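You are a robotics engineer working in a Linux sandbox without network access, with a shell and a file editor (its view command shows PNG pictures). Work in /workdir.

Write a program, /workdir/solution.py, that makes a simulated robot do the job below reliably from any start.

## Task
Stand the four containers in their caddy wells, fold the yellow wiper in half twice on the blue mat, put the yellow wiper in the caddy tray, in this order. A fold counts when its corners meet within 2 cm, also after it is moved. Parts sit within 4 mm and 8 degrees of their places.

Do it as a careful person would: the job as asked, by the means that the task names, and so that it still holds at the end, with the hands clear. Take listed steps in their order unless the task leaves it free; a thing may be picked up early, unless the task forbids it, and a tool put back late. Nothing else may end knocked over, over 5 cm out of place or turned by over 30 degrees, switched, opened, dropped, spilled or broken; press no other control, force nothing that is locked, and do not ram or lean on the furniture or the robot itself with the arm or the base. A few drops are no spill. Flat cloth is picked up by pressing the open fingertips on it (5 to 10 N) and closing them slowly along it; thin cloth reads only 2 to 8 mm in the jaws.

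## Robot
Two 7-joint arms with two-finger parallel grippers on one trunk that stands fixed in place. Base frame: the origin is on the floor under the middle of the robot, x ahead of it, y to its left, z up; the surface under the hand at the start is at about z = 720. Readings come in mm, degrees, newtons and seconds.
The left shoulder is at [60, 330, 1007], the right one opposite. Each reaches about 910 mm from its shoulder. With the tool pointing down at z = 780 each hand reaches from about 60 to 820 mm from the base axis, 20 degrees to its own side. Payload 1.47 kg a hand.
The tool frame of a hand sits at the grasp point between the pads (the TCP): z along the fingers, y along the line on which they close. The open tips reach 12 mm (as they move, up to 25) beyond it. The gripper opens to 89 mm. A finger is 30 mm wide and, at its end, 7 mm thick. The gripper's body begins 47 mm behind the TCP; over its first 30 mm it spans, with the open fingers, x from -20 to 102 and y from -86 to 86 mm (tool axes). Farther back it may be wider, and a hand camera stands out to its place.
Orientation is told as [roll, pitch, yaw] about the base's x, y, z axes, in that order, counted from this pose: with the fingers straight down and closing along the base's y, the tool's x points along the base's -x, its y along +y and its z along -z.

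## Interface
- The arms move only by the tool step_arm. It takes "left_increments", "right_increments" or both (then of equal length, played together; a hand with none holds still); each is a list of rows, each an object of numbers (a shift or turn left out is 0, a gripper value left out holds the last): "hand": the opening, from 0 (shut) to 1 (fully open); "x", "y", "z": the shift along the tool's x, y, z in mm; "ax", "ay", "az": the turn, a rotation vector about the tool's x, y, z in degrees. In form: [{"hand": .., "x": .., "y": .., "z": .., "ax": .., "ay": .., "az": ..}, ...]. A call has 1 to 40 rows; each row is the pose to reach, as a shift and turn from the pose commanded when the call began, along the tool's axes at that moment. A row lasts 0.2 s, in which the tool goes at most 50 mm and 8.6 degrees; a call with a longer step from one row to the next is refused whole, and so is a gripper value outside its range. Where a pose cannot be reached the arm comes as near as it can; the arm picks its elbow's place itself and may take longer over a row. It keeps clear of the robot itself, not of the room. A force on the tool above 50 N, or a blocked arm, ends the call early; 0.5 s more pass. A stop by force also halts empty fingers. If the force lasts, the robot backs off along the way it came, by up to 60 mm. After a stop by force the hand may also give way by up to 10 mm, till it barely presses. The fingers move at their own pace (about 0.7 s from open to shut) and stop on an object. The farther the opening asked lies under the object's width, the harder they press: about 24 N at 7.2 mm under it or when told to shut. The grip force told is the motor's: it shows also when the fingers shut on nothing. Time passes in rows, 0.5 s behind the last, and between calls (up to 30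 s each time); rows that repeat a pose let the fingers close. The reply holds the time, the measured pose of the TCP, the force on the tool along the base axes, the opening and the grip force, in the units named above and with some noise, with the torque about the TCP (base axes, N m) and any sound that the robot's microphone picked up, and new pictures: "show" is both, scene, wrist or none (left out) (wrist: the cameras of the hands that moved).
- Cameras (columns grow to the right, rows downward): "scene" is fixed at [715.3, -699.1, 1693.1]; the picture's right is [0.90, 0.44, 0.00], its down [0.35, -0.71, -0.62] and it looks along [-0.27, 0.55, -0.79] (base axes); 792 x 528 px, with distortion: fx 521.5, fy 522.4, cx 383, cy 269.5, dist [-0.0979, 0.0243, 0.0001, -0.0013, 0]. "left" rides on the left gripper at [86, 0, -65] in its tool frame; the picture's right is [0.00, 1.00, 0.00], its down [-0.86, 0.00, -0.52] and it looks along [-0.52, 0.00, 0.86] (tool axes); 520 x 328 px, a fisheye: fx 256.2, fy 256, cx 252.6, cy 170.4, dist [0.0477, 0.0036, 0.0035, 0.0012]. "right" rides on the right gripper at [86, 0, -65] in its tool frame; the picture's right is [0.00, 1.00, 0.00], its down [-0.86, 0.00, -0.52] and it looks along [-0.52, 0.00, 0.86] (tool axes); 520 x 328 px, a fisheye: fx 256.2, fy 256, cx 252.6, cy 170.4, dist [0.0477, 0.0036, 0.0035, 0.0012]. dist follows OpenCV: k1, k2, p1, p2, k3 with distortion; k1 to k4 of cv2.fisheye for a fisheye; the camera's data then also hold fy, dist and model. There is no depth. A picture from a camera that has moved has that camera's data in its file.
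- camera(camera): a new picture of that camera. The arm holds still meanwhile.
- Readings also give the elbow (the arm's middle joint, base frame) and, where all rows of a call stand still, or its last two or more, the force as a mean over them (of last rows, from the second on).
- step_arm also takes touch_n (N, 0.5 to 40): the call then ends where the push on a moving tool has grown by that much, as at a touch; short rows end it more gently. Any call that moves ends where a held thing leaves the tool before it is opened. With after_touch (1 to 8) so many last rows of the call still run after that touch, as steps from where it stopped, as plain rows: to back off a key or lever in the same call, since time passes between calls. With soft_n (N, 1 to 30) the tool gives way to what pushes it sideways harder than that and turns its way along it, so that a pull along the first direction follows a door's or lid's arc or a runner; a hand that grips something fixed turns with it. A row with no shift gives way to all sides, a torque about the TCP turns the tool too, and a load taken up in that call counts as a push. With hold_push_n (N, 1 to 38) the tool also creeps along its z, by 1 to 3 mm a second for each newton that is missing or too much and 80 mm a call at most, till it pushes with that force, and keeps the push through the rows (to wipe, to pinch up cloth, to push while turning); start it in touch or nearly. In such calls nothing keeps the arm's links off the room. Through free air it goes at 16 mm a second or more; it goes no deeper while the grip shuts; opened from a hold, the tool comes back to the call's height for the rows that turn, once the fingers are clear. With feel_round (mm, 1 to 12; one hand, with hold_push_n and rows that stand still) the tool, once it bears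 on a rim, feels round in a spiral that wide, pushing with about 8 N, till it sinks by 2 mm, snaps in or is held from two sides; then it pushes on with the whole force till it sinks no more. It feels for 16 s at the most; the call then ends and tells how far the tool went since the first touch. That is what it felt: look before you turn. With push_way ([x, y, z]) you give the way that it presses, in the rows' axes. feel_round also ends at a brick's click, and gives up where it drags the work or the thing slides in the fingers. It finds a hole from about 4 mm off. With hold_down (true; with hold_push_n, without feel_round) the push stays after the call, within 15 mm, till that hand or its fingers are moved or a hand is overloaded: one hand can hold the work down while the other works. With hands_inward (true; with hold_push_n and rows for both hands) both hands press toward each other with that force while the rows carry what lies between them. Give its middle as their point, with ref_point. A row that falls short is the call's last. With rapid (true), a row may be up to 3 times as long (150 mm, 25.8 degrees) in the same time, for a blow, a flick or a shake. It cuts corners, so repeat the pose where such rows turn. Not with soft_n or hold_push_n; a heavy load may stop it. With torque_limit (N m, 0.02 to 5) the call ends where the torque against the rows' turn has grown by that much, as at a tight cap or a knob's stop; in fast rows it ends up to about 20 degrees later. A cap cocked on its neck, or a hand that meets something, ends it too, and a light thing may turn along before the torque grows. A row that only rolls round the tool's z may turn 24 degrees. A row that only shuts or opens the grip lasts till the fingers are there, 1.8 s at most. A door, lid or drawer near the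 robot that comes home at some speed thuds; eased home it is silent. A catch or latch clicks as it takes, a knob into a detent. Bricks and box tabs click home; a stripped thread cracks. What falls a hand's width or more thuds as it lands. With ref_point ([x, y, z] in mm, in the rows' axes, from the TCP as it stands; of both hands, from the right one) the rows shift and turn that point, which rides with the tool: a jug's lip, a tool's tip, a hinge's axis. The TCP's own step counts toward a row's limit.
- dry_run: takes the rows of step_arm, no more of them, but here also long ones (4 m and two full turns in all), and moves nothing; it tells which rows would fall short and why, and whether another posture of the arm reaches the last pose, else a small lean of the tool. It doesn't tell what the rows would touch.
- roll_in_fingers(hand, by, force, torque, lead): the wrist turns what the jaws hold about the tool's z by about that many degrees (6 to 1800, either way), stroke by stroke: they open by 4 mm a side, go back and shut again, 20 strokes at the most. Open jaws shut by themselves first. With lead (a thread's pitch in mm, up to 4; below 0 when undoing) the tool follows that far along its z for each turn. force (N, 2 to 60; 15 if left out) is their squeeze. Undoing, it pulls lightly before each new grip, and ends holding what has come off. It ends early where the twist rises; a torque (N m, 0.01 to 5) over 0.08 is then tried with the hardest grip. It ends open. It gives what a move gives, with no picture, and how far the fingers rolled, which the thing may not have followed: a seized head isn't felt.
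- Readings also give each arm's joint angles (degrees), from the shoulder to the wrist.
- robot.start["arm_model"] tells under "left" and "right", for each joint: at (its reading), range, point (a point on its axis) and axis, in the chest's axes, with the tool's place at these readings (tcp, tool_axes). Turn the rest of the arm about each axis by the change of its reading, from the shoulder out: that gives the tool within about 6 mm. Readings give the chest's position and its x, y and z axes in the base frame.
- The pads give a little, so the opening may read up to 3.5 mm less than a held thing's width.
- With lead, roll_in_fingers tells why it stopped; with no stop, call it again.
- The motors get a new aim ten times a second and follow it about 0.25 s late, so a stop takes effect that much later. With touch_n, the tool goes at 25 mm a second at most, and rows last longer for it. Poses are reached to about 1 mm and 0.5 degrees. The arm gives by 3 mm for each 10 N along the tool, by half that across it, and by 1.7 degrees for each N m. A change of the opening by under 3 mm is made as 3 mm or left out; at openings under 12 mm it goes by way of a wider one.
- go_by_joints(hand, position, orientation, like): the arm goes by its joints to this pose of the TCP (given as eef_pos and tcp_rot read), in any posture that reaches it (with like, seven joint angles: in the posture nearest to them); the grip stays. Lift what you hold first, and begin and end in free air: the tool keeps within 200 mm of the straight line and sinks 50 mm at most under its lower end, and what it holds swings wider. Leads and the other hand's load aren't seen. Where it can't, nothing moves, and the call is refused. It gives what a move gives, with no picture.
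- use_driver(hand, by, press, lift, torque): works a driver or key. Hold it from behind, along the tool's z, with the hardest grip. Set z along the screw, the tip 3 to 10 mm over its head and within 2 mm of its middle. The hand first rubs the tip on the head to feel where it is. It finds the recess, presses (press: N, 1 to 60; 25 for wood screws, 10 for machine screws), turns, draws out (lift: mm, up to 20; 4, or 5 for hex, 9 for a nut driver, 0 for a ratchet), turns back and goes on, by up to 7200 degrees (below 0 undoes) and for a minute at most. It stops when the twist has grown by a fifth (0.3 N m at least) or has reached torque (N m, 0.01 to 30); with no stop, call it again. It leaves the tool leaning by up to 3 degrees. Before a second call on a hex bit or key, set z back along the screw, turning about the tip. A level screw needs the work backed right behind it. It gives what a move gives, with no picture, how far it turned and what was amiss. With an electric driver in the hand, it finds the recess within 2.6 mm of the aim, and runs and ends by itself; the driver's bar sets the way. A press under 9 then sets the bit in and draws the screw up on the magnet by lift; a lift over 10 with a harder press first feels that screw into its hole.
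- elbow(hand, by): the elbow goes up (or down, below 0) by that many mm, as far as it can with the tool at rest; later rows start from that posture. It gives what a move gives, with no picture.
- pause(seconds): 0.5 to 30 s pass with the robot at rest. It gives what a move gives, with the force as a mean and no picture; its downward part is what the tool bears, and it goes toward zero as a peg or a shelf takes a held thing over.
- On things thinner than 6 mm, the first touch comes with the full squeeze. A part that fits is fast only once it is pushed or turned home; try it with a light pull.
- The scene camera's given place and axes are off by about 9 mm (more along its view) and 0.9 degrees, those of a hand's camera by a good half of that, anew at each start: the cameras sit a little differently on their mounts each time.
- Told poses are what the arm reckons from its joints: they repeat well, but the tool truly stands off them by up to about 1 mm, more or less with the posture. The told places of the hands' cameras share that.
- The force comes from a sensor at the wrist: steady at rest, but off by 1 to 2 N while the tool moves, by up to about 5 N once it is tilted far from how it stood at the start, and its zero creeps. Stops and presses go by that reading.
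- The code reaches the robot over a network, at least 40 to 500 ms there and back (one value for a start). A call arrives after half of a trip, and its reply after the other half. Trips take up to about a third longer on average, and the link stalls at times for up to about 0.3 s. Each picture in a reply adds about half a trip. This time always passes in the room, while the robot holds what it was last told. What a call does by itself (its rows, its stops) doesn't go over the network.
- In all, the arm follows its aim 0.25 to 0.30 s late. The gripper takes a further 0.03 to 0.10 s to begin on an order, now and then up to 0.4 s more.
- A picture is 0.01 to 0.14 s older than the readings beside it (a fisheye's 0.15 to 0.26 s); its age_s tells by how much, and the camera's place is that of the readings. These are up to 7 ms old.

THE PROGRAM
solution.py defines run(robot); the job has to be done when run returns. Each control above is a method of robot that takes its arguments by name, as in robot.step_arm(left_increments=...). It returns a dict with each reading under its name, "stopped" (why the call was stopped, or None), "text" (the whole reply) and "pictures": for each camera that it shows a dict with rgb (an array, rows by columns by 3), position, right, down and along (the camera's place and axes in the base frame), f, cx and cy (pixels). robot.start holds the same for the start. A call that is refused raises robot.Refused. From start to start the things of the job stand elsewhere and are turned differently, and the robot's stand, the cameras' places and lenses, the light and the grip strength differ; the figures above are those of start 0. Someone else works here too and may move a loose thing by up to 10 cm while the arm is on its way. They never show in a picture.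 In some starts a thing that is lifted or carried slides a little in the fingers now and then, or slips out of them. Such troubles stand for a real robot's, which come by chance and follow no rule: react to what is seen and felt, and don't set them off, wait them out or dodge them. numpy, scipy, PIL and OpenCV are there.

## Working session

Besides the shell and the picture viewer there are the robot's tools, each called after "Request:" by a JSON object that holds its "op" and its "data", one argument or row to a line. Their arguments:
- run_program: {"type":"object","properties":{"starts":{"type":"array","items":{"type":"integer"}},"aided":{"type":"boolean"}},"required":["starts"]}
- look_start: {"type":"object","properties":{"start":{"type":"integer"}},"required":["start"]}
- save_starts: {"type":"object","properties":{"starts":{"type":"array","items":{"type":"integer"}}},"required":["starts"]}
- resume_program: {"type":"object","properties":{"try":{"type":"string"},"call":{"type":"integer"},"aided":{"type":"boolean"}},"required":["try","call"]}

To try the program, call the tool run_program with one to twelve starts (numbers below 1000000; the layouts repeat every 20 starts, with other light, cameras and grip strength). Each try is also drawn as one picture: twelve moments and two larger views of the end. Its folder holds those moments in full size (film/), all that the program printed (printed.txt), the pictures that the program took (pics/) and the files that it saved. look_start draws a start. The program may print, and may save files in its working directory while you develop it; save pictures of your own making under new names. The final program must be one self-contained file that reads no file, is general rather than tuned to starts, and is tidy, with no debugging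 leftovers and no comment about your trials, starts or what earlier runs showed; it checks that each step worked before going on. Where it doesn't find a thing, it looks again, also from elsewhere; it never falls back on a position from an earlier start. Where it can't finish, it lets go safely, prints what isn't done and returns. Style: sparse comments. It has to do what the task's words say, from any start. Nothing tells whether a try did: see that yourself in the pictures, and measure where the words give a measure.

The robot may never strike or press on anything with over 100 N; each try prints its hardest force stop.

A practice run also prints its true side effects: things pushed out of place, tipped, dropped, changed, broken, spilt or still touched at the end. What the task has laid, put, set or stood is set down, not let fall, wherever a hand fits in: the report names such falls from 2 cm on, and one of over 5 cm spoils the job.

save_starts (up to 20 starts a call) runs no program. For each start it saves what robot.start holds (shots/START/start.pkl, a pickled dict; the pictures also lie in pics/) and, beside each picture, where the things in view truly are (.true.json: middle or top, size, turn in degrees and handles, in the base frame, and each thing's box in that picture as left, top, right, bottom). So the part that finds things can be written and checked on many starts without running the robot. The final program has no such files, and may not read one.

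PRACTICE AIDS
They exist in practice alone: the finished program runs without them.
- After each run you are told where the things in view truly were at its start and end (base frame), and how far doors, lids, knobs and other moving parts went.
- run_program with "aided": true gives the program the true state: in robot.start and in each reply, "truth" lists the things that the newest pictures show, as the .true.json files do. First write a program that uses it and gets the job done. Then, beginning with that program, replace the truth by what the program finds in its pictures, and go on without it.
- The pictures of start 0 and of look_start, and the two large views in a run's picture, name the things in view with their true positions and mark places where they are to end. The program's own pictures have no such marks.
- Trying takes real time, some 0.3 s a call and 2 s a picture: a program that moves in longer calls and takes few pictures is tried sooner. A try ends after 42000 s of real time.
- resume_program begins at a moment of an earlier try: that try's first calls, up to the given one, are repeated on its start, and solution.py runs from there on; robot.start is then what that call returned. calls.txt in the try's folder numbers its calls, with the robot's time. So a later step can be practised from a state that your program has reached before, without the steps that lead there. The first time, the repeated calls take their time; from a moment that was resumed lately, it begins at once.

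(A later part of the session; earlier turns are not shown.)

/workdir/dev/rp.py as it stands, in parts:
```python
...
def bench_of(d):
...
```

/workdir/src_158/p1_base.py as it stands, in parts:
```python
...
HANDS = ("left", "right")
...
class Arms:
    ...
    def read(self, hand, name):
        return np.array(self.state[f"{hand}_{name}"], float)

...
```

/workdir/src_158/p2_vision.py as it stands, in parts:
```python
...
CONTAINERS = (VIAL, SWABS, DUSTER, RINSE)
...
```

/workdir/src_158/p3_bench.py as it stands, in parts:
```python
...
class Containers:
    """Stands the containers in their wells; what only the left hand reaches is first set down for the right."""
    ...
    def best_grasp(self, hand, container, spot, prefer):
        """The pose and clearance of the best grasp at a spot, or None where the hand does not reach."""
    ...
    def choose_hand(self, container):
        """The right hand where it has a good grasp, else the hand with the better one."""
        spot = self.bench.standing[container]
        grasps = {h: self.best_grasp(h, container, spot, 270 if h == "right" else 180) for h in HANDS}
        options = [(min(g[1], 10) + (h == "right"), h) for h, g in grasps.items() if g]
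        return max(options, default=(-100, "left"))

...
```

View /workdir/dev/m.png

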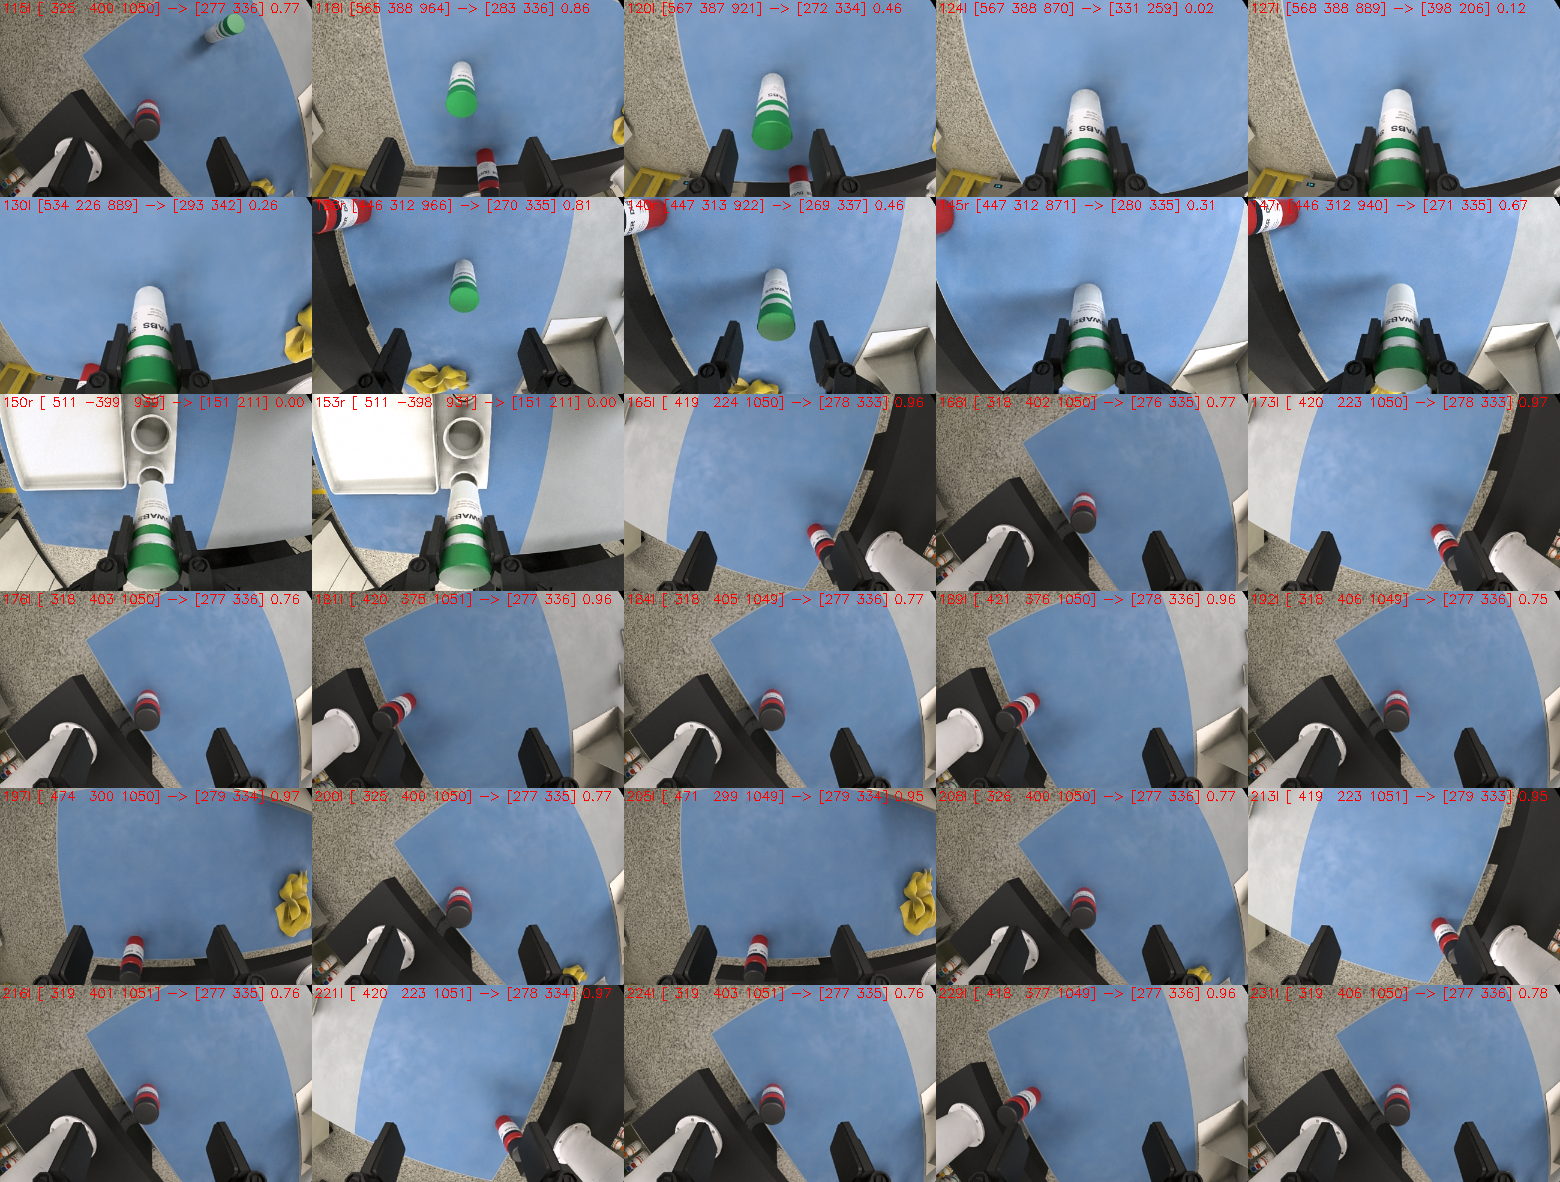

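```bash
cd /workdir; sed -n 75,290p src/p1_base.py; grep -n "TRAVEL_Z *[,=]" src/*.py | head -3; cat > dev/w6.py <<'E'
exec(open('/workdir/dev/rp.py').read())
B=bench_of('/workdir/runs/158_start318'); can=[c for c in CONTAINERS if 'duster' in c.name][0]; B.seated-={can}; K=Containers(B)
for s in ((272,334),(275,335),(277,336),(280,336)):
    B.standing={can:np.array(s,float)}; print(s,[K.best_grasp(h,can,B.standing[can],180) for h in HANDS],K.choose_hand(can))
E
python3 dev/w6.py
```

```text
def wrist_turn(hand, pose):
    """Turn of the last joint from its middle, which has the camera pointing away from the shoulder."""
    return wrap(pose.yaw - azimuth(hand, pose) - 180)


def wound(hand, pose):
    """The pose, its yaw counted the way round that keeps the wrist off its stops."""
    return pose._replace(yaw=azimuth(hand, pose) + 180 + wrist_turn(hand, pose))


def wrist(pose):
    return pose[:3] - WRIST_BACK * tool_axes(*pose[3:])[:, 2]


def arm_span(hand, pose):
    """The distance from the shoulder to the wrist."""
    along, q = tool_axes(*pose[3:])[:, 2], wrist(pose) - SHOULDER[hand]
    return np.hypot(q @ along, norm(q - (q @ along) * along) - WRIST_SIDE)


def reach_margin(hand, pose):
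    return min(ARM_SPAN - arm_span(hand, pose), arm_span(hand, pose) - 170)


def reachable(hand, pose, margin=12.0, turn=155.0):
    return reach_margin(hand, pose) > margin and abs(wrist_turn(hand, pose)) < turn


def fingertips(pose):
    return pose[:3] + FINGERTIP * tool_axes(*pose[3:])[:, 2]


def tilted(pose, tilt):
    """The pose, tilted about the fingertips so that they point this way (degrees along x and y)."""
    axes = Rotation.from_rotvec([tilt[1], -tilt[0], 0], degrees=True).as_matrix() @ tool_axes(*pose[3:])
    roll, pitch, yaw = Rotation.from_matrix(axes * [-1, 1, -1]).as_euler("xyz", degrees=True)
    return Pose(*(fingertips(pose) - FINGERTIP * axes[:, 2]), pose.yaw + wrap(yaw - pose.yaw), pitch, roll)


def over_mat(xy, height, yaw):
    """The upright pose that has the fingertips this high over the mat."""
    return Pose(xy[0], xy[1], MAT_Z + FINGERTIP + height, yaw)


def within_reach(hand, pose, least_span=205.0):
    """The pose, tilted as far as the arm needs to reach it."""
    for tilt in np.arange(0, 36, 1.0) * np.sign(arm_span(hand, pose) - ARM_SPAN / 2):
        found = tilted(pose, tilt * heading(azimuth(hand, pose)))
        if least_span < arm_span(hand, found) < ARM_SPAN - 15:
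            break
    return found


def view_pose(xy, height, yaw, pitch=VIEW_PITCH):
    """The pose that puts the hand's camera this high over a point of the mat."""
    return Pose(*(lift(xy, MAT_Z + height) - tool_axes(yaw, pitch) @ CAMERA_MOUNT), yaw, pitch)


class View:
    """A fisheye picture with its camera; `mount` corrects the camera's told place and axes, `gain` its colour cast."""

    def __init__(self, picture, mount, gain):
        self.picture = picture
        self.rgb = (np.asarray(picture["rgb"]) * gain).astype(np.float32)
        self.tones = cv2.GaussianBlur(np.log(self.rgb + 15), (0, 0), 0.8)
        self.remount(mount)

    def remount(self, mount):
        told = np.array([self.picture[k] for k in ("right", "down", "along")], float).T
        self.origin = np.array(self.picture["position"], float) + told @ mount[:3]
        self.axes = told @ Rotation.from_rotvec(mount[3:], degrees=True).as_matrix()

    def _radius(self, t):
        k, s = self.picture["dist"], t * t
        return t * (1 + s * (k[0] + s * (k[1] + s * (k[2] + s * k[3]))))

    def project(self, points):
        c, q = self.picture, (np.asarray(points, float) - self.origin) @ self.axes
        r = np.maximum(np.hypot(q[..., 0], q[..., 1]), 1e-9)
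        scale = self._radius(np.arctan2(r, q[..., 2])) / r
        return q[..., :2] * scale[..., None] * [c["f"], c["fy"]] + [c["cx"], c["cy"]]

    def rays(self, pixels):
        c = self.picture
        q = (np.asarray(pixels, float) - [c["cx"], c["cy"]]) / [c["f"], c["fy"]]
        r = np.maximum(norm(q), 1e-9)
        grid = np.linspace(0, 1.5, 600)
        t = np.interp(r, self._radius(grid), grid)
        return lift(q * (np.sin(t) / r)[..., None], np.cos(t)) @ self.axes.T

    def on_plane(self, pixels, z):
        d = self.rays(pixels)
        return self.origin[:2] + d[..., :2] * ((z - self.origin[2]) / np.minimum(d[..., 2], -1e-3))[..., None]

    def sees(self, points, border):
        uv = self.project(points)
        return np.all((uv > border) & (uv < np.array(self.rgb.shape[1::-1]) - border), -1)

    def sample(self, image, points):
        """The image's values at these points of the room, zero outside the picture."""
        uv = self.project(points)
        count = uv.size // 2
        padded = np.zeros((-(-count // 512) * 512, 2), np.float32)
        padded[:count] = uv.reshape(-1, 2)
        out = cv2.remap(image, padded.reshape(-1, 512, 2), None, cv2.INTER_LINEAR)
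        return out.reshape((-1,) + image.shape[2:])[:count].reshape(uv.shape[:-1] + image.shape[2:])


class Arms:
    """Straight moves in the base frame, for one hand or both."""

    def __init__(self, robot):
        self.robot = robot
        self.state = robot.start

    def read(self, hand, name):
        return np.array(self.state[f"{hand}_{name}"], float)

    def frame(self, hand):
        roll, pitch, yaw = self.read(hand, "tcp_rot")
        return self.read(hand, "eef_pos"), tool_axes(yaw, pitch, roll)

    def pose(self, hand):
        """The measured pose, its yaw counted the way that the wrist is wound."""
        position, (roll, pitch, yaw) = self.read(hand, "eef_pos"), self.read(hand, "tcp_rot")
        wound = azimuth(hand, position) + 180 + SIDE[hand] * self.read(hand, "joint angles")[6]
        return Pose(*position, wound + wrap(yaw - wound), pitch, roll)

    def width(self, hand):
        return float(self.read(hand, "grip_width"))

    def rows(self, hand, poses, opening=None):
        position, axes = self.frame(hand)
        rows = []
        for pose in poses:
            shift = axes.T @ (np.array(pose[:3]) - position)
            turn = Rotation.from_matrix(axes.T @ tool_axes(*pose[3:])).as_rotvec(degrees=True)
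            rows.append(dict(zip(("x", "y", "z", "ax", "ay", "az"), map(float, [*shift, *turn]))))
            if opening is not None:
                rows[-1]["hand"] = float(np.clip(opening / JAW_SPAN, 0, 1))
        return rows

    def send(self, rows, **options):
        try:
            self.state = self.robot.step_arm(**{f"{h}_increments": r for h, r in rows.items()}, **options)
        except self.robot.Refused as refusal:
            raise Trouble(f"a move was refused ({refusal})") from refusal
        short(self)  #D
        return self.state["stopped"]

    def play(self, tracks, opening=None, **options):
        """Pass through these poses, one a row, with rows put in where a step is too long."""
        paths = np.array([[self.pose(h), *track] for h, track in tracks.items()])
        paths[..., 3] = np.unwrap(paths[..., 3], period=360)
        steps = np.diff(paths, axis=1)
        parts = 1 + np.maximum(norm(steps[..., :3]) / 49.5, turn_of(steps) / 8.4).max(0).astype(int)
        paths = paths[:, :1] + np.cumsum(np.repeat(steps / parts[:, None], parts, 1), 1)
        for first in range(0, paths.shape[1], 40):
            rows = {h: self.rows(h, path[first:first + 40], opening) for h, path in zip(tracks, paths)}
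            if stopped := self.send(rows, **options):
                return stopped
        return None

    def move(self, goals, speed=200.0, opening=None, rest=0, **options):
        """Go straight to the goals."""
        legs, steps = {}, 1
        for hand, goal in goals.items():
            legs[hand] = start, end = np.array([self.pose(hand), wound(hand, goal)])
            steps = max(steps, norm(end[:3] - start[:3]) / (0.2 * speed), turn_of(end - start) / 8)
        shares = np.r_[np.linspace(0, 1, int(np.ceil(steps)) + 1)[1:], np.ones(rest)]
        return self.play({h: [Pose(*(a + (b - a) * s)) for s in shares] for h, (a, b) in legs.items()},
                         opening, **options)

    def go(self, goals, **options):
        stopped = self.move(goals, **options)
        short = [h for h, goal in goals.items() if norm(self.read(h, "eef_pos") - goal[:3]) > 8]
        if stopped or short:
            raise Trouble(f"a move ended early ({stopped or 'out of reach'})")

    def rise(self, hands, z, **options):
        low = {h: self.pose(h)._replace(z=z) for h in hands if self.pose(h).z < z - 2}
        low = {h: pose if reach_margin(h, pose) > 8 else within_reach(h, pose) for h, pose in low.items()}
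        if low:
            self.move(low, **options)

    def grip(self, hands, opening):
        return self.send({h: [{"hand": float(np.clip(opening / JAW_SPAN, 0, 1))}] for h in hands})

    def feel_down(self, hand, z, force=4.0, speed=12.0):
        """Lower the hand to z or to a touch; tells whether it touched."""
        return bool(self.move({hand: self.pose(hand)._replace(z=z)}, speed=speed, touch_n=force))

    def raise_elbows(self, hands=HANDS):
        """Straight moves let the elbows sink sideways, where they meet the trunk or the other arm."""
        for hand in hands:
            aside = (self.read(hand, "elbow") - SHOULDER[hand])[:2] @ heading(azimuth(hand, self.pose(hand)) + 90)
            if abs(aside) > 60:
                before = np.r_[self.pose(hand), self.state["t"]]  #D
                with suppress(self.robot.Refused):
                    self.state = self.robot.elbow(hand=hand, by=250)
                note("  elbow", hand, round(aside), round((self.read(hand, "elbow") - SHOULDER[hand])[:2] @ heading(azimuth(hand, self.pose(hand)) + 90)), np.r_[self.pose(hand), self.state["t"]] - before)  #D

    def park(self, hands):
        """Bring the hands to their own sides, with the elbows up."""
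        homes = {h: Pose(380.0, 550.0 if h == "left" else -480.0, 1020.0, 180.0) for h in hands}
        away = [h for h in hands if norm(self.read(h, "eef_pos") - homes[h][:3]) > 10]
        self.rise(away, 930.0)
        if away:
            self.move({h: homes[h] for h in away}, speed=240)
        for hand in away:
            like = [-SIDE[hand] * azimuth(hand, homes[hand]), -20, 0, 125, 0, 75, 0]
            twisted = np.abs(self.read(hand, "joint angles") - like)
            if twisted[2] > 35 or twisted.max() > 70 or norm(self.read(hand, "eef_pos") - homes[hand][:3]) > 10:
                with suppress(self.robot.Refused):
                    self.state = self.robot.go_by_joints(hand=hand, position=list(homes[hand][:3]),
                                                         orientation=[0, 0, 180], like=[float(a) for a in like])
src/p3_bench.py:5:TRAVEL_Z, HIGH_TRAVEL_Z = 900.0, 965.0
src/p3_bench.py:405:        self.arms.rise([hand], TRAVEL_Z, speed=150)
src/p3_bench.py:655:        arms.rise(HANDS, TRAVEL_Z, speed=100)
(272, 334) [None, (Pose(x=np.float64(272.0), y=np.float64(334.0), z=812.0, yaw=np.float64(180.0), pitch=0.0, roll=0.0), np.float64(100.0))] (11, 'right')
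(275, 335) [None, None] (-100, 'left')
(277, 336) [None, None] (-100, 'left')
(280, 336) [None, None] (-100, 'left')
```

```bash
cd /workdir; ls; cat final.sh; wc -l src/*.py; cat dev/edit.py; cat dev/w6.py
```

```text
__pycache__
dev
final.sh
final_151.py
final_158.py
mk.sh
pics
runs
shots
solution.py
src
src_142
src_146
src_149
src_150
src_151
src_158
start0
#!/bin/sh
cd /workdir; cat src/p*.py | grep -v '#D$' | sed 's/ and go_on()//' > solution.py; python3 -m py_compile solution.py && python3 dev/lint.py
   290 src/p1_base.py
   471 src/p2_vision.py
   686 src/p3_bench.py
   688 src/p4_cloth.py
  2135 total
import re
def sub(path, old, new):
    s = open(path).read()
    assert s.count(old) == 1, (path, s.count(old), old[:70])
    open(path, "w").write(s.replace(old, new))
def between(path, a, b, new):
    s = open(path).read()
    assert s.count(a) == 1, (path, s.count(a), a)
    i = s.index(a); j = s.index(b, i + 1)
    open(path, "w").write(s[:i] + new + s[j:])
P1, P2, P3, P4 = ("/workdir/src/" + n for n in ("p1_base.py", "p2_vision.py", "p3_bench.py", "p4_cloth.py"))
exec(open('/workdir/dev/rp.py').read())
B=bench_of('/workdir/runs/158_start318'); can=[c for c in CONTAINERS if 'duster' in c.name][0]; B.seated-={can}; K=Containers(B)
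for s in ((272,334),(275,335),(277,336),(280,336)):
    B.standing={can:np.array(s,float)}; print(s,[K.best_grasp(h,can,B.standing[can],180) for h in HANDS],K.choose_hand(can))
```

```bash
cd /workdir; cat src/p4_cloth.py | head -700
```

```text
# ---------------------------------------------------------------- the wiper

NARROW_OPENING, PINCH_OPENING, WIDE_OPENING = 38.0, 44.0, 80.0
HANG_HEIGHT, BUNDLE_RADIUS, DIAGONAL = 312.0, 56.0, 325.0
# Near a corner's tip the fingers gather all the layers that lie there, a narrow pinch farther in only the top one.
TIP_DEPTH, TOP_LAYER_DEPTH = 18.0, 44.0
WORK_SECONDS = 6400
# What the jaws read on a ridge that is surely one layer, on any clean one of one layer, and at the sides of a strip.
TOP_LAYER, ONE_LAYER, OPEN_SIDE, FOLDED_SIDE = (1.8, 3.05), (1.7, 3.8), (4.35, 8.6), (3.3, 8.6)

# The fingertips of both hands, on a line that runs from the right to the left one. `left` and `right` are the yaws
# counted from that line, so that 0 and 180 have the cameras face each other; `lean` tips the fingers across the line
# and `splay` toward each other.
Pair = namedtuple("Pair", "x y line gap height left right lean splay", defaults=(0.0, 0.0))

# A place to take the wiper: `out` points away from the cloth, `belief` is how likely it is one of its own corners.
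Hold = namedtuple("Hold", "tip out depth belief")


def pair_poses(pair):
    poses = {}
    for hand in HANDS:
        out = SIDE[hand] * heading(pair.line)
        upright = over_mat(pair[:2] + pair.gap / 2 * out, pair.height, pair.line + getattr(pair, hand))
        poses[hand] = tilted(upright, pair.lean * heading(pair.line - 90) - pair.splay * out)
    return poses


def pair_of(left, right):
    middle, across = (fingertips(left) + fingertips(right)) / 2, (fingertips(left) - fingertips(right))[:2]
    line = wrap(bearing(across) - 90) + 90
    return Pair(*middle[:2], line, norm(across), middle[2] - MAT_Z, left.yaw - line, right.yaw - line)


def shifted(pair, ahead, **changes):
    """The pair, moved across its line."""
    x, y = np.array(pair[:2]) + ahead * heading(pair.line - 90)
    return pair._replace(x=x, y=y, **changes)


def splay_for(gap):
    return 0.3 * max(236 - gap, 0)


def hands_apart(poses):
    """Whether two upright hands, each taken as four discs, keep clear of each other and of the other arm."""
    for hand, other in itertools.permutations(HANDS):
        arm = np.linspace(SHOULDER[other][:2], poses[other][:2], 20)
        if norm(arm - poses[hand][:2]).min() < 0.6 * (arm_span(other, poses[other]) - 350):
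            return False
    centres, radii = np.array([(0, 0), (-68, 0), (0, 62), (0, -62)]), np.array([60, 44, 30, 30])
    left, right = (pose[:2] + turned(centres, pose.yaw) for pose in poses.values())
    return (norm(left[:, None] - right) > radii[:, None] + radii).all()


class Wiper:
    """Looks at the wiper and handles it with one hand or both."""

    def __init__(self, bench):
        self.bench, self.arms = bench, bench.arms
        self.spot = bench.heap.mean(0) if len(bench.heap) else np.array([bench.middle, 0.0])
        self.near_edge = bench.middle - MAT_DEPTH / 2
        self.vain_searches = 0
        bench.heap = np.zeros((0, 2))

    @property
    def lane(self):
        """The y at which the open wiper lies clear of the caddy."""
        return max(0.0, self.bench.obstacles()[:, 1].max() + 224)

    def worth_going_on(self):
        return self.arms.state["t"] < WORK_SECONDS and self.vain_searches < 3

    def look(self):
        """The wiper's outline, from over its middle."""
        elsewhere = [np.array([self.bench.middle - 30, y]) for y in (-250, 300, 30)]
        for attempt in range(7):
            options = [(h, view_pose(self.spot, 400 + 10 * attempt, yaw)) for h in HANDS for yaw in (180, 150, 210)]
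            hand, pose = max(options, key=lambda o: min(reach_margin(*o), 40) - 0.1 * abs(o[1].yaw - 180) - SIDE[o[0]])
            self.make_room([OTHER[hand]], self.spot[1])
            view = self.bench.look_from({hand: within_reach(hand, pose)})[hand]
            try:
                outline = Outline(view, self.spot, self.near_edge, self.bench.ground(self.spot) + 2)
            except Trouble:
                if not elsewhere:
                    self.vain_searches += 1
                    raise
                self.spot = elsewhere.pop()
                continue
            shift, self.spot, self.vain_searches = norm(outline.middle - self.spot), outline.middle, 0
            show(outline)  #D
            if shift < 90 and (outline.shown(outline.points, 3).all() or attempt > 2):
                return outline
        raise Trouble("the wiper cannot be seen whole")

    def make_room(self, hands, y):
        """Take these hands well to their own sides of y."""
        aside = {h: self.arms.pose(h)._replace(x=400, y=y + 350 * SIDE[h], z=980, pitch=0, roll=0) for h in hands
                 if SIDE[h] * (self.arms.pose(h).y - y) < 330}
        self.arms.rise(aside, TRAVEL_Z)
        if aside:
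            self.arms.move({h: p._replace(yaw=azimuth(h, p) + 180 + np.clip(wrist_turn(h, p), -110, 110))
                            for h, p in aside.items()}, speed=240)

    def held(self, hand):
        return 0.7 < self.arms.width(hand) < 16

    def can_touch(self, hand, pose, opening=PINCH_OPENING):
        bench = self.bench
        return (reachable(hand, pose, 8, 150) and pose.x > self.near_edge + 8
                and bench.clearance([pose], opening, bench.obstacles())[0] > 4)

    def can_take(self, pair):
        return all(self.can_touch(h, pose) for h, pose in pair_poses(pair).items())

    def reach_down(self, poses, opening, travel=TRAVEL_Z):
        """Bring the fingertips to poses just over the wiper, from above."""
        arms = self.arms
        over = {h: p._replace(z=travel) for h, p in poses.items()}
        if len(poses) == 2:
            pair = pair_of(*over.values())
            over = pair_poses(pair._replace(gap=max(pair.gap, 250)))
        arms.rise(poses, travel)
        arms.raise_elbows()
        arms.go({h: within_reach(h, p) for h, p in over.items()}, opening=opening, speed=240)
        arms.raise_elbows()
        arms.go({h: p._replace(z=p.z + 45) for h, p in poses.items()})
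        arms.go(poses, speed=90)

    def press(self, hands, push):
        """Close the fingers slowly, pressing them down with this force."""
        arms, options = self.arms, {"hold_push_n": push} if push else {}
        for _ in range(3):
            start = max(arms.width(h) for h in hands)
            ramp = np.r_[[start] * 4, np.arange(start - 7, 13, -7), 0]
            if not arms.send({h: [{"hand": min(float(w) / JAW_SPAN, 1.0)} for w in ramp] for h in hands}, **options):
                break
        if min(arms.read(h, "gripper_force") for h in hands) < 12:
            arms.grip(hands, 0)
        note("  press", {h: (arms.width(h), float(arms.pose(h).z)) for h in hands})  #D

    def pinch(self, poses, opening=PINCH_OPENING, push=8):
        self.reach_down(poses, opening)
        self.press(poses, push)
        if not all(self.held(h) for h in poses):
            raise Trouble("the fingers gathered no cloth")

    def reads(self, hands, widths):
        return all(widths[0] < self.arms.width(h) < widths[1] for h in hands)

    def unpinch(self, hands, opening=PINCH_OPENING):
        """Open the fingers while pressing them down, which draws the ridge flat again."""
        ramp = np.r_[np.arange(14, opening, 7), opening + 5, opening + 5] / JAW_SPAN
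        self.arms.send({h: [{"hand": min(float(w), 1.0)} for w in ramp] for h in hands}, hold_push_n=7)
        for z in (765, 790):
            self.arms.rise(hands, z)

    def draw(self, hand, poses, speed=80.0):
        """Move one hand through these poses, holding the wiper."""
        for pose in poses:
            self.arms.go({hand: within_reach(hand, pose)}, speed=speed)
            if not self.held(hand):
                raise Trouble("the wiper slipped out")

    def pair(self):
        return pair_of(*(self.arms.pose(h) for h in HANDS))

    def sweep(self, pairs, speed=110.0, hands=HANDS):
        """Move the hands through these places, holding the wiper."""
        tracks = {h: [] for h in hands}
        for a, b in zip(np.array(pairs), np.array(pairs[1:])):
            way = Pair(*(b - a))
            turn = max(abs(way.line + way.left), abs(way.line + way.right), abs(way.line)) + norm(way[-2:])
            steps = int(np.ceil(max(norm([way.x, way.y, way.gap, way.height]) / (0.2 * speed), turn / 6, 1)))
            for share in np.linspace(0, 1, steps + 1)[1:]:
                for hand in hands:
                    tracks[hand].append(within_reach(hand, pair_poses(Pair(*(a + (b - a) * share)))[hand]))
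        self.spot = np.array(pairs[-1][:2])
        if self.arms.play(tracks) or not all(self.held(h) for h in hands):
            raise Trouble("the wiper slipped out")
        if any(norm(self.arms.read(h, "eef_pos") - tracks[h][-1][:3]) > 14 for h in hands):
            raise Trouble("the hands fell short")

    def over_the_edge(self, hang, low):
        """The way down in front of the bench and back over its edge, which wipes out hems and pleats."""
        back = hang._replace(x=self.near_edge - 45, line=90, lean=-22)
        return [back, back._replace(height=low), shifted(back, 150, height=min(low, 70))]

    def release(self, hands, opening=22.0):
        self.arms.grip(hands, opening)
        self.arms.rise(hands, TRAVEL_Z)

    def let_go(self):
        """Draw whatever is still held down onto the mat and open the hands."""
        arms = self.arms
        holding = [h for h in HANDS if self.held(h) and arms.pose(h).z > 790]
        free = [h for h in HANDS if h not in holding]
        if free:
            self.release(free, PINCH_OPENING)
        if holding:
            poses = {h: arms.pose(h) for h in holding}
            middle = np.mean([fingertips(p) for p in poses.values()], 0)
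            shift = np.array([min(self.bench.middle, 560), self.lane + 60]) - middle[:2]
            shift = shift * min(1, (middle[2] - MAT_Z) / max(norm(shift), 1))
            self.make_room(free, middle[1] + shift[1] / 2)
            arms.move({h: within_reach(h, Pose(*(p[:2] + shift), 765, *p[3:])) for h, p in poses.items()}, speed=110)
            self.spot = middle[:2] + shift / 2
            self.release(holding, PINCH_OPENING)
        arms.park(HANDS)


class Spreading:
    """Lays the wiper out hand over hand.

    Hung from one corner and any other place and then drawn onto the mat, it trails a neighbouring corner.
    The hand at the first corner keeps its hold while the other one takes that second corner.
    """

    def __init__(self, wiper):
        self.wiper, self.arms, self.bench = wiper, wiper.arms, wiper.bench
        self.chance = np.random.default_rng(0)
        self.holding = {}
        self.passes = self.span = 0
        self.crumpled, self.flapped = True, False

    @staticmethod
    def holds(outline, depth):
        """The tips of the outline, and places along it that are no corner."""
        points = outline.points
        found = [Hold(c.tip, bearing(-c.legs.sum(0)), depth if c.quality > 0.5 else TIP_DEPTH,
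                      c.quality + 0.4 * (c.tip[0] < points[:, 0].min() + 25)) for c in outline.corners()]
        normals = bearing((np.roll(points, -20, 0) - np.roll(points, 20, 0)).T) - 90
        return found + [Hold(p, out, 24, 0.0) for p, out in zip(points[::30], normals[::30])
                        if outline.at(outline.depth, [p - 24 * heading(out)])[0] > 17]

    def grips(self, hand, hold):
        """The poses in which this hand can take a hold, with its camera over the cloth."""
        spot = hold.tip - hold.depth * heading(hold.out)
        poses = (wound(hand, over_mat(spot, 8, hold.out + turn)) for turn in (0, 20, -20, 40, -40))
        return (pose for pose in poses if self.wiper.can_touch(hand, pose) and self.has_room(hand, pose))

    def has_room(self, hand, pose):
        if not self.holding:
            return True
        held = self.arms.pose(OTHER[hand])
        span = np.subtract(pose[:2], held[:2])
        return norm(span) > 145 and SIDE[hand] * span[1] > 0 and hands_apart({hand: pose, OTHER[hand]: held})

    def first_holds(self, outline, known):
        """Hands and holds: those known to be good, then the sides of a crumpled wiper or the tips of any other."""
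        def worth(hold):
            return (-np.sign(hold.belief) if self.crumpled else min(hold.belief, 0.9)) + 0.1 * self.chance.normal()

        holds = sorted(self.holds(outline, TOP_LAYER_DEPTH), key=worth, reverse=True)
        return [(hand, hold) for hold in known + holds for hand in HANDS]

    def next_holds(self, outline, anchor):
        """The free hand and its holds, first the one that is most likely the corner next to the held one."""
        held = self.arms.pose(anchor)[:2]

        def worth(hold):
            distance = norm(hold.tip - held)
            doubt = max(distance - 340, 0) / 80 + max(250 - distance, 0) / 300
            return hold.belief - doubt + 0.04 * self.chance.normal()

        holds = self.holds(outline, TOP_LAYER_DEPTH if self.span > DIAGONAL else TIP_DEPTH)
        return [(OTHER[anchor], hold) for hold in sorted(holds, key=worth, reverse=True)]

    def gather(self, hand, hold):
        """Pinch a single layer: wider if the fingers get too little, narrower and farther in if too much."""
        wiper, arms, pose = self.wiper, self.arms, next(self.grips(hand, hold))
        depth, opening = hold.depth, PINCH_OPENING if hold.depth < TOP_LAYER_DEPTH else NARROW_OPENING
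        for attempt in range(4):
            spot = Pose(*(hold.tip - depth * heading(hold.out)), *pose[2:])
            if not attempt:
                wiper.reach_down({hand: spot}, opening, 840 if self.holding else TRAVEL_Z)
            elif wiper.can_touch(hand, spot) and self.has_room(hand, spot):
                arms.move({hand: arms.pose(hand)._replace(z=spot.z)})
                wiper.unpinch([hand])
                arms.go({hand: spot._replace(z=785)}, opening=opening)
                arms.go({hand: spot}, speed=90)
            else:
                break
            wiper.press([hand], 7)
            arms.move({hand: spot._replace(z=spot.z + 22)}, speed=60)
            note("  lifted", depth, arms.width(hand), opening)  #D
            if wiper.reads([hand], TOP_LAYER) or self.crumpled and wiper.held(hand):
                break
            if arms.width(hand) < np.mean(TOP_LAYER):
                depth, opening = depth + 3, opening + 6
            else:
                depth, opening = max(depth + 11, TOP_LAYER_DEPTH), min(opening - 2, NARROW_OPENING)
        if not wiper.held(hand):
            raise Trouble("the fingers gathered no cloth")
        return wiper.reads([hand], TOP_LAYER)

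    def take(self, options):
        """Take the first of these holds that is within reach."""
        hand, hold = next(((h, hold) for h, hold in options if any(self.grips(h, hold))), (None, None))
        if hand is None:
            raise Trouble("the wiper cannot be taken where it lies")
        note("  HOLD", hand, hold.tip, hold.out, float(hold.belief), "depth", hold.depth, "true", nearest_true(hold.tip))  #D
< truncated lines 305-393 >
...0)[::way]
            ends.append(side[np.argmax(norm(side - tip) > length - 1)])
        left, right = ends
        return Pair(*(left + right) / 2, bearing(left - right), norm(left - right) - 28, 8, 180, 180)

    def midline(self, outline):
        """The pair at both ends of the middle line, if the wiper lies flat to well beyond it."""
        hem, near, take, beyond = (self.crossing(outline, length) for length in (12, 110, CLOTH / 2, 205))
        if take: note("  midline?", self.crossing(outline, 1).gap + 28, take.gap + 28, beyond.gap + 28, np.array(take))  #D
        if not (take and all(CLOTH - short < pair.gap + 28 < CLOTH + 4 for pair, short in ((take, 18), (beyond, 23)))):
            return None
        # Where the cloth lies sheared, the fold line is turned half way toward a right angle with its sides.
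        shear = wrap(bearing(np.subtract(near[:2], hem[:2])) + 90 - take.line)
        take = take._replace(line=take.line + 0.5 * np.clip(shear, -3, 3) - 0.25)
        note("  shear", shear)  #D
        return take if self.wiper.can_take(take) else None

    def hemline(self, outline):
        take = self.crossing(outline, CLOTH / 8, 0.2)
        wide = take and take.gap > 235 and outline.mask.sum() > 0.6 * CLOTH ** 2
        return take if wide and self.wiper.can_take(take) else None

    def turn_over(self, take):
        """Lift the wiper along its near edge, so that it hangs without pleats, and lay it out from there."""
        wiper = self.wiper
        wiper.pinch(pair_poses(take))
        self.holding = dict.fromkeys(HANDS, 1.0)
        hang = take._replace(x=take.x + 40, line=90, gap=CLOTH - 30, height=275)
        wiper.sweep([wiper.pair(), take._replace(gap=hang.gap, height=50), hang])
        peek("turn hang")  #D
        self.lay(hang, "left")
        self.holding = {}
        wiper.release(HANDS, 34)

    def hand_over(self):
        """Lay the wiper out from the new hold, and keep only the better hold unless a whole edge has come to lie."""
        hang, anchor = self.hang(), max(self.holding, key=self.holding.get)
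        peek("hang")  #D
        end, self.span, self.flapped = self.lay(hang, anchor), hang.gap, False
        if len(self.holding) == 2:
            self.put_down(OTHER[anchor], end)
            if 185 < end.gap < 300:
                outline = self.look_beside(anchor)
                self.flapped = end.gap < 255 and outline.depth.max() > 85
                note("  FLAP", self.flapped, outline.depth.max(), bool(self.hemline(outline)))  #D
                if self.hemline(outline):
                    self.put_down(anchor, end)
        if self.holding:
            self.draw_aside(anchor)

    def round(self, known):
        """Take a new hold and lay the wiper out again, unless it is ready to be folded."""
        if self.holding:
            self.passes += 1
            if self.passes > 6:
                raise Trouble("a pleat does not come out")
            anchor, = self.holding
            outline = self.look_beside(anchor)
            note("  BULK", outline.depth.max())  #D
            if outline.depth.max() > BUNDLE_RADIUS:
                self.take(self.next_holds(outline, anchor))
            elif self.passes > 1 and self.wiper.reads([anchor], TOP_LAYER):
                # What is rolled up between two hands unrolls when it hangs from one.
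                self.passes = 0
            else:
                raise Trouble("the wiper lies in a bundle")
        else:
            outline, self.passes = self.wiper.look(), 0
            if take := self.midline(outline):
                self.wiper.pinch(pair_poses(take))
                if self.wiper.reads(HANDS, ONE_LAYER):
                    return take
                self.wiper.unpinch(HANDS)
                outline = self.wiper.look()
            if take := self.hemline(outline):
                return self.turn_over(take)
            self.take(self.first_holds(outline, known))
        return self.hand_over()

    def run(self, known):
        """Spread the wiper, from a known hold if there is one, and pinch its middle line; gives that pair."""
        self.holding = {}
        while self.wiper.worth_going_on():
            note("ROUND", 0, "t", self.arms.state["t"], self.holding); time_up(self.arms.state["t"] + 150 * bool(known))  #D
            try:
                if take := self.round(known):
                    return take
            except SETBACKS as trouble:
                note("TROUBLE", str(trouble), self.arms.state["t"]); dump(self.arms)  #D
                print(f"Taking the wiper anew, since {trouble}.")
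                self.holding = {}
                self.wiper.let_go()
            known = []
        raise Trouble("the wiper does not lie flat")


class Folding:
    """Folds the wiper in half by lifting it at both ends of the fold line and laying the halves down together."""

    def __init__(self, wiper):
        self.wiper, self.arms = wiper, wiper.arms

    def first(self, take):
        """Leaves a strip that points away from the robot, with the fold on its right."""
        wiper = self.wiper
        hang = take._replace(height=158, gap=CLOTH - 30)
        wiper.sweep([wiper.pair(), hang], 80)
        peek("fold hang")  #D
        radius, pivot = 228, max(wiper.lane - 20, wiper.near_edge - 320)
        high, low, _ = wiper.over_the_edge(hang._replace(y=pivot + radius), 55)
        arc = [Pair(*((low.x, pivot) + radius * heading(line)), line, *low[3:]) for line in np.linspace(90, 12, 14)]
        end = shifted(arc[-1], 50, height=12, lean=-25)
        wiper.sweep([hang, high, low], 120)
        wiper.sweep([*arc, end], 90)
        wiper.release(HANDS)
        wiper.spot = np.array(shifted(end, -62)[:2])

    def strip_middle(self):
        """The pair at both ends of the line across the strip's middle."""
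        outline = self.wiper.look()
        middle, turn, size = outline.rectangle()
        flaw = np.abs((np.abs(turned(outline.points - middle, -turn)) - size / 2).max(1)).max()
        spans("strip flaw %.1f" % flaw, turn, None, False)  #D
        if np.any(np.abs(size - [CLOTH, CLOTH / 2 - 2]) > 8) or flaw > 8:
            raise Trouble("the first fold is uneven")
        return Pair(*(middle + turned((-2, -2), turn)), turn + 90, 114, 3, 180, 0, splay=1)

    def gather(self, take):
        """Pinch widely, which takes both layers alike, and again if a ridge has jammed or lacks a layer."""
        wiper = self.wiper
        for attempt, opening in enumerate(WIDE_OPENING + np.array([0, -4, 2])):
            if attempt:
                wiper.unpinch(HANDS, WIDE_OPENING)
            wiper.pinch(pair_poses(take), opening, 6)
            if wiper.reads(["left"], OPEN_SIDE) and wiper.reads(["right"], FOLDED_SIDE):
                return

    def second(self):
        """Leaves a packet with the new fold on its far side."""
        wiper, take = self.wiper, self.strip_middle()
        variant()  #D
        self.gather(take)
        wiper.bench.look("left"); spans("pinched v%d" % _D["n"], take.line - 90, take[:2], False)  #D
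        hang = take._replace(height=150, splay=4)
        high, low, _ = wiper.over_the_edge(hang._replace(y=wiper.lane + 40), 55)
        laid = [shifted(low, ahead, height=13, lean=-30) for ahead in (130, 260)]
        wiper.sweep([take, hang, high, low, shifted(low, 70), *laid], 80)
        wiper.release(HANDS)
        wiper.spot = np.array(shifted(laid[-1], -50)[:2])


class Packet:
    """The twice folded wiper. Its diagonal runs from the closed corner to the tip, where the four loose ones lie."""

    def __init__(self, wiper):
        self.wiper, self.arms, self.bench = wiper, wiper.arms, wiper.bench
        self.diagonal = 135.0
        self.outline = self.tip = self.stagger = None

    def is_square(self):
        self.outline = outline = self.wiper.look()
        _, turn, size = outline.rectangle()
        self.diagonal += wrap(turn + 45 - self.diagonal, 90)
        self.tip = outline.tips(self.diagonal).mean(0)
        inside = self.tip - 30 * heading(self.diagonal)
        width = sum(np.median(outline.extent(inside, self.diagonal + way, [-6, 0, 6])) for way in (-45, 135))
        self.stagger = max(width - CLOTH / 2 + 4, 0)
        note("  PACKET size", size, "stagger", self.stagger, "heel", norm(np.subtract(*outline.tips(self.diagonal + 90))), "diagonal", self.diagonal, "true", stack3(self))  #D
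        return np.all(np.abs(size - CLOTH / 2) < 14)

    def at_tip(self, depth, height):
        return over_mat(self.tip - depth * heading(self.diagonal), height, self.diagonal)

    def measure(self, hand):
        """How far the corners are fanned out, seen from above, and how far one stands up, seen from low down."""
        bench, out, ground = self.bench, heading(self.diagonal), self.bench.ground(self.tip) + 1
        self.wiper.make_room([OTHER[hand]], self.tip[1])
        poses = (view_pose(self.tip - 22 * out, 175, self.diagonal),
                 view_pose(self.tip - 165 * out, 80, self.diagonal, -25))
        above, low = (bench.look_from({hand: within_reach(hand, pose)}, rise=False)[hand] for pose in poses)
        self.arms.rise([hand], 800)
        top = Outline(above, self.tip, self.wiper.near_edge, ground)
        side = Outline(low, self.tip, self.wiper.near_edge, ground, palest=0.14)
        tips = top.tips(self.diagonal)
        self.tip = tips.mean(0)
        seen = side.extent(low.origin[:2], self.diagonal, np.arange(-24, 25, 2)).max(initial=1)
        curl = (1 - ((tips - low.origin[:2]) @ out).max() / seen) * (low.origin[2] - ground)
        spread = norm(tips[0] - tips[1])
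        fan = max(spread, self.stagger, spread / 2 + 1.15 * top.setback(self.tip, self.diagonal))
        note("  MEASURE v%d fan" % _D["n"], spread, "curl", curl, "back", top.setback(self.tip, self.diagonal), "true", stack3(self))  #D
        return fan if top.is_plain(self.tip, self.diagonal) else np.inf, abs(curl)

    @staticmethod
    def meet(place, fan, curl, limit):
        apart = np.hypot(fan, curl)
        print(f"{place}, " + (f"the corners lie {apart:.0f} mm apart." if apart < np.inf else "a corner is turned in."))
        return apart < limit

    def smooth(self):
        """Stroke corners that stand up down toward the tip."""
        for depth, height, speed in ((36, 50, 200), (36, 11, 90), (8, 8, 40)):
            self.arms.go({"left": self.at_tip(depth, height)._replace(yaw=self.diagonal + 90)}, speed=speed, opening=0)
        self.arms.send({"left": [{"z": 0.0}] * 8}, hold_push_n=1.8)
        self.arms.rise(["left"], 800)

    def tidy(self):
        """Bring the four corners together; tells whether they meet."""
        fan, curl = self.measure("left")
        for limit in (9, 12):
            if curl > limit and fan < 16:
                self.smooth()
                fan, curl = self.measure("left")
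        return self.meet("On the mat", fan, curl, 20)

    def store(self):
        """Draw the wiper by its closed corner low over the rim into the tray; tells whether it lies there folded."""
        wiper, bench = self.wiper, self.bench
        spot = self.outline.tips(self.diagonal + 180).mean(0) + 13 * heading(self.diagonal)
        wiper.make_room(["left"], spot[1])
        bench.look_at_caddy()
        wiper.pinch({"right": over_mat(spot, 6, self.diagonal)}, 70, 4)
        wiper.draw("right", [over_mat(spot, 30, self.diagonal)], 50)
        for goal in bench.caddy[:2] + turned([(-45, 190), (-40, -20), (-10, -58), (36, -72)], bench.caddy[2]):
            way, track = bearing(spot - goal), []
            spots = np.linspace(spot, goal, int(norm(goal - spot) / 14) + 2)
            for spot in spots[1:]:
                self.diagonal += np.degrees(norm(spots[1] - spots[0]) / 125) * np.sin(np.radians(way - self.diagonal))
                track.append(within_reach("right", tilted(over_mat(spot, 36, self.diagonal), (12, 0)), 180))
            wiper.spot = spot + 85 * heading(self.diagonal)
            if self.arms.play({"right": track}) or not wiper.held("right"):
                raise Trouble("the wiper slipped out")
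        wiper.draw("right", [track[-1]._replace(z=track[-1].z - 24)], 40)
        wiper.release(["right"], 40)
        inside = self.is_square() and bench.in_tray(self.outline.points, -4).all()
        return inside and self.meet("In the tray", *self.measure("right"), 17.5)


def fold_and_store(bench):
    """Tells whether the wiper lies folded in the tray; a fold that has not come out is shaken open and made again."""
    wiper = Wiper(bench)
    spreading, folding, loose = Spreading(wiper), Folding(wiper), []
    while bench.arms.state["t"] < WORK_SECONDS:
        try:
            take = spreading.run(loose)
            note("FLAT", wiper.arms.state["t"])  #D
            folding.first(take)
            folding.second()
            packet = Packet(wiper)
            if packet.is_square() and packet.tidy() and packet.is_square() and packet.store() and go_on():
                return True
            note("REDO", wiper.arms.state["t"])  #D
            print("Folding again, since the corners do not meet.")
            loose = [Hold(packet.tip + 66 * heading(packet.diagonal - 135), packet.diagonal, 50, 0.0)]
        except SETBACKS as trouble:
            note("TROUBLE", str(trouble), wiper.arms.state["t"]); dump(wiper.arms)  #D
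            print(f"Trying again, since {trouble}.")
            loose = []
            wiper.let_go()
    return False


# ---------------------------------------------------------------- the job

def do_job(bench, to_do):
    """Work off the steps in their order, striking each from the list once it is seen to be done."""
    for shift in (0, 70, -40, 130):
        try:
            bench.survey(shift)
            break
        except SETBACKS as trouble:
            print(f"Looking again, since {trouble}.")
    else:
        raise Trouble("the mat and the caddy were not found")
    containers = Containers(bench)
    containers.run()
    save_bench(bench); note("CLOTH", len(bench.seated), bench.arms.state["t"], bench.middle, bench.caddy)  #D
    for container in bench.seated:
        del to_do[container]
    if len(bench.seated) == len(CONTAINERS) and fold_and_store(bench):
        del to_do["wiper"]
        containers.confirm()
        to_do.update({c: f"the {c.name} has left its well" for c in CONTAINERS if c not in bench.seated})


def run(robot):
    bench = Bench(robot)
    to_do = {c: f"the {c.name} does not stand in its well" for c in CONTAINERS}
    to_do["wiper"] = "the wiper does not lie folded in the tray"
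    try:
        do_job(bench, to_do)
    except (*SETBACKS, robot.Refused) as trouble:
        print(f"Giving up, since {trouble}.")
        Containers(bench).empty_hands()
    bench.arms.park(HANDS)
    note("RESULT", not to_do, bench.arms.state["t"])  #D
    print("Not done: " + "; ".join(to_do.values()) + "." if to_do else "Done.")
```

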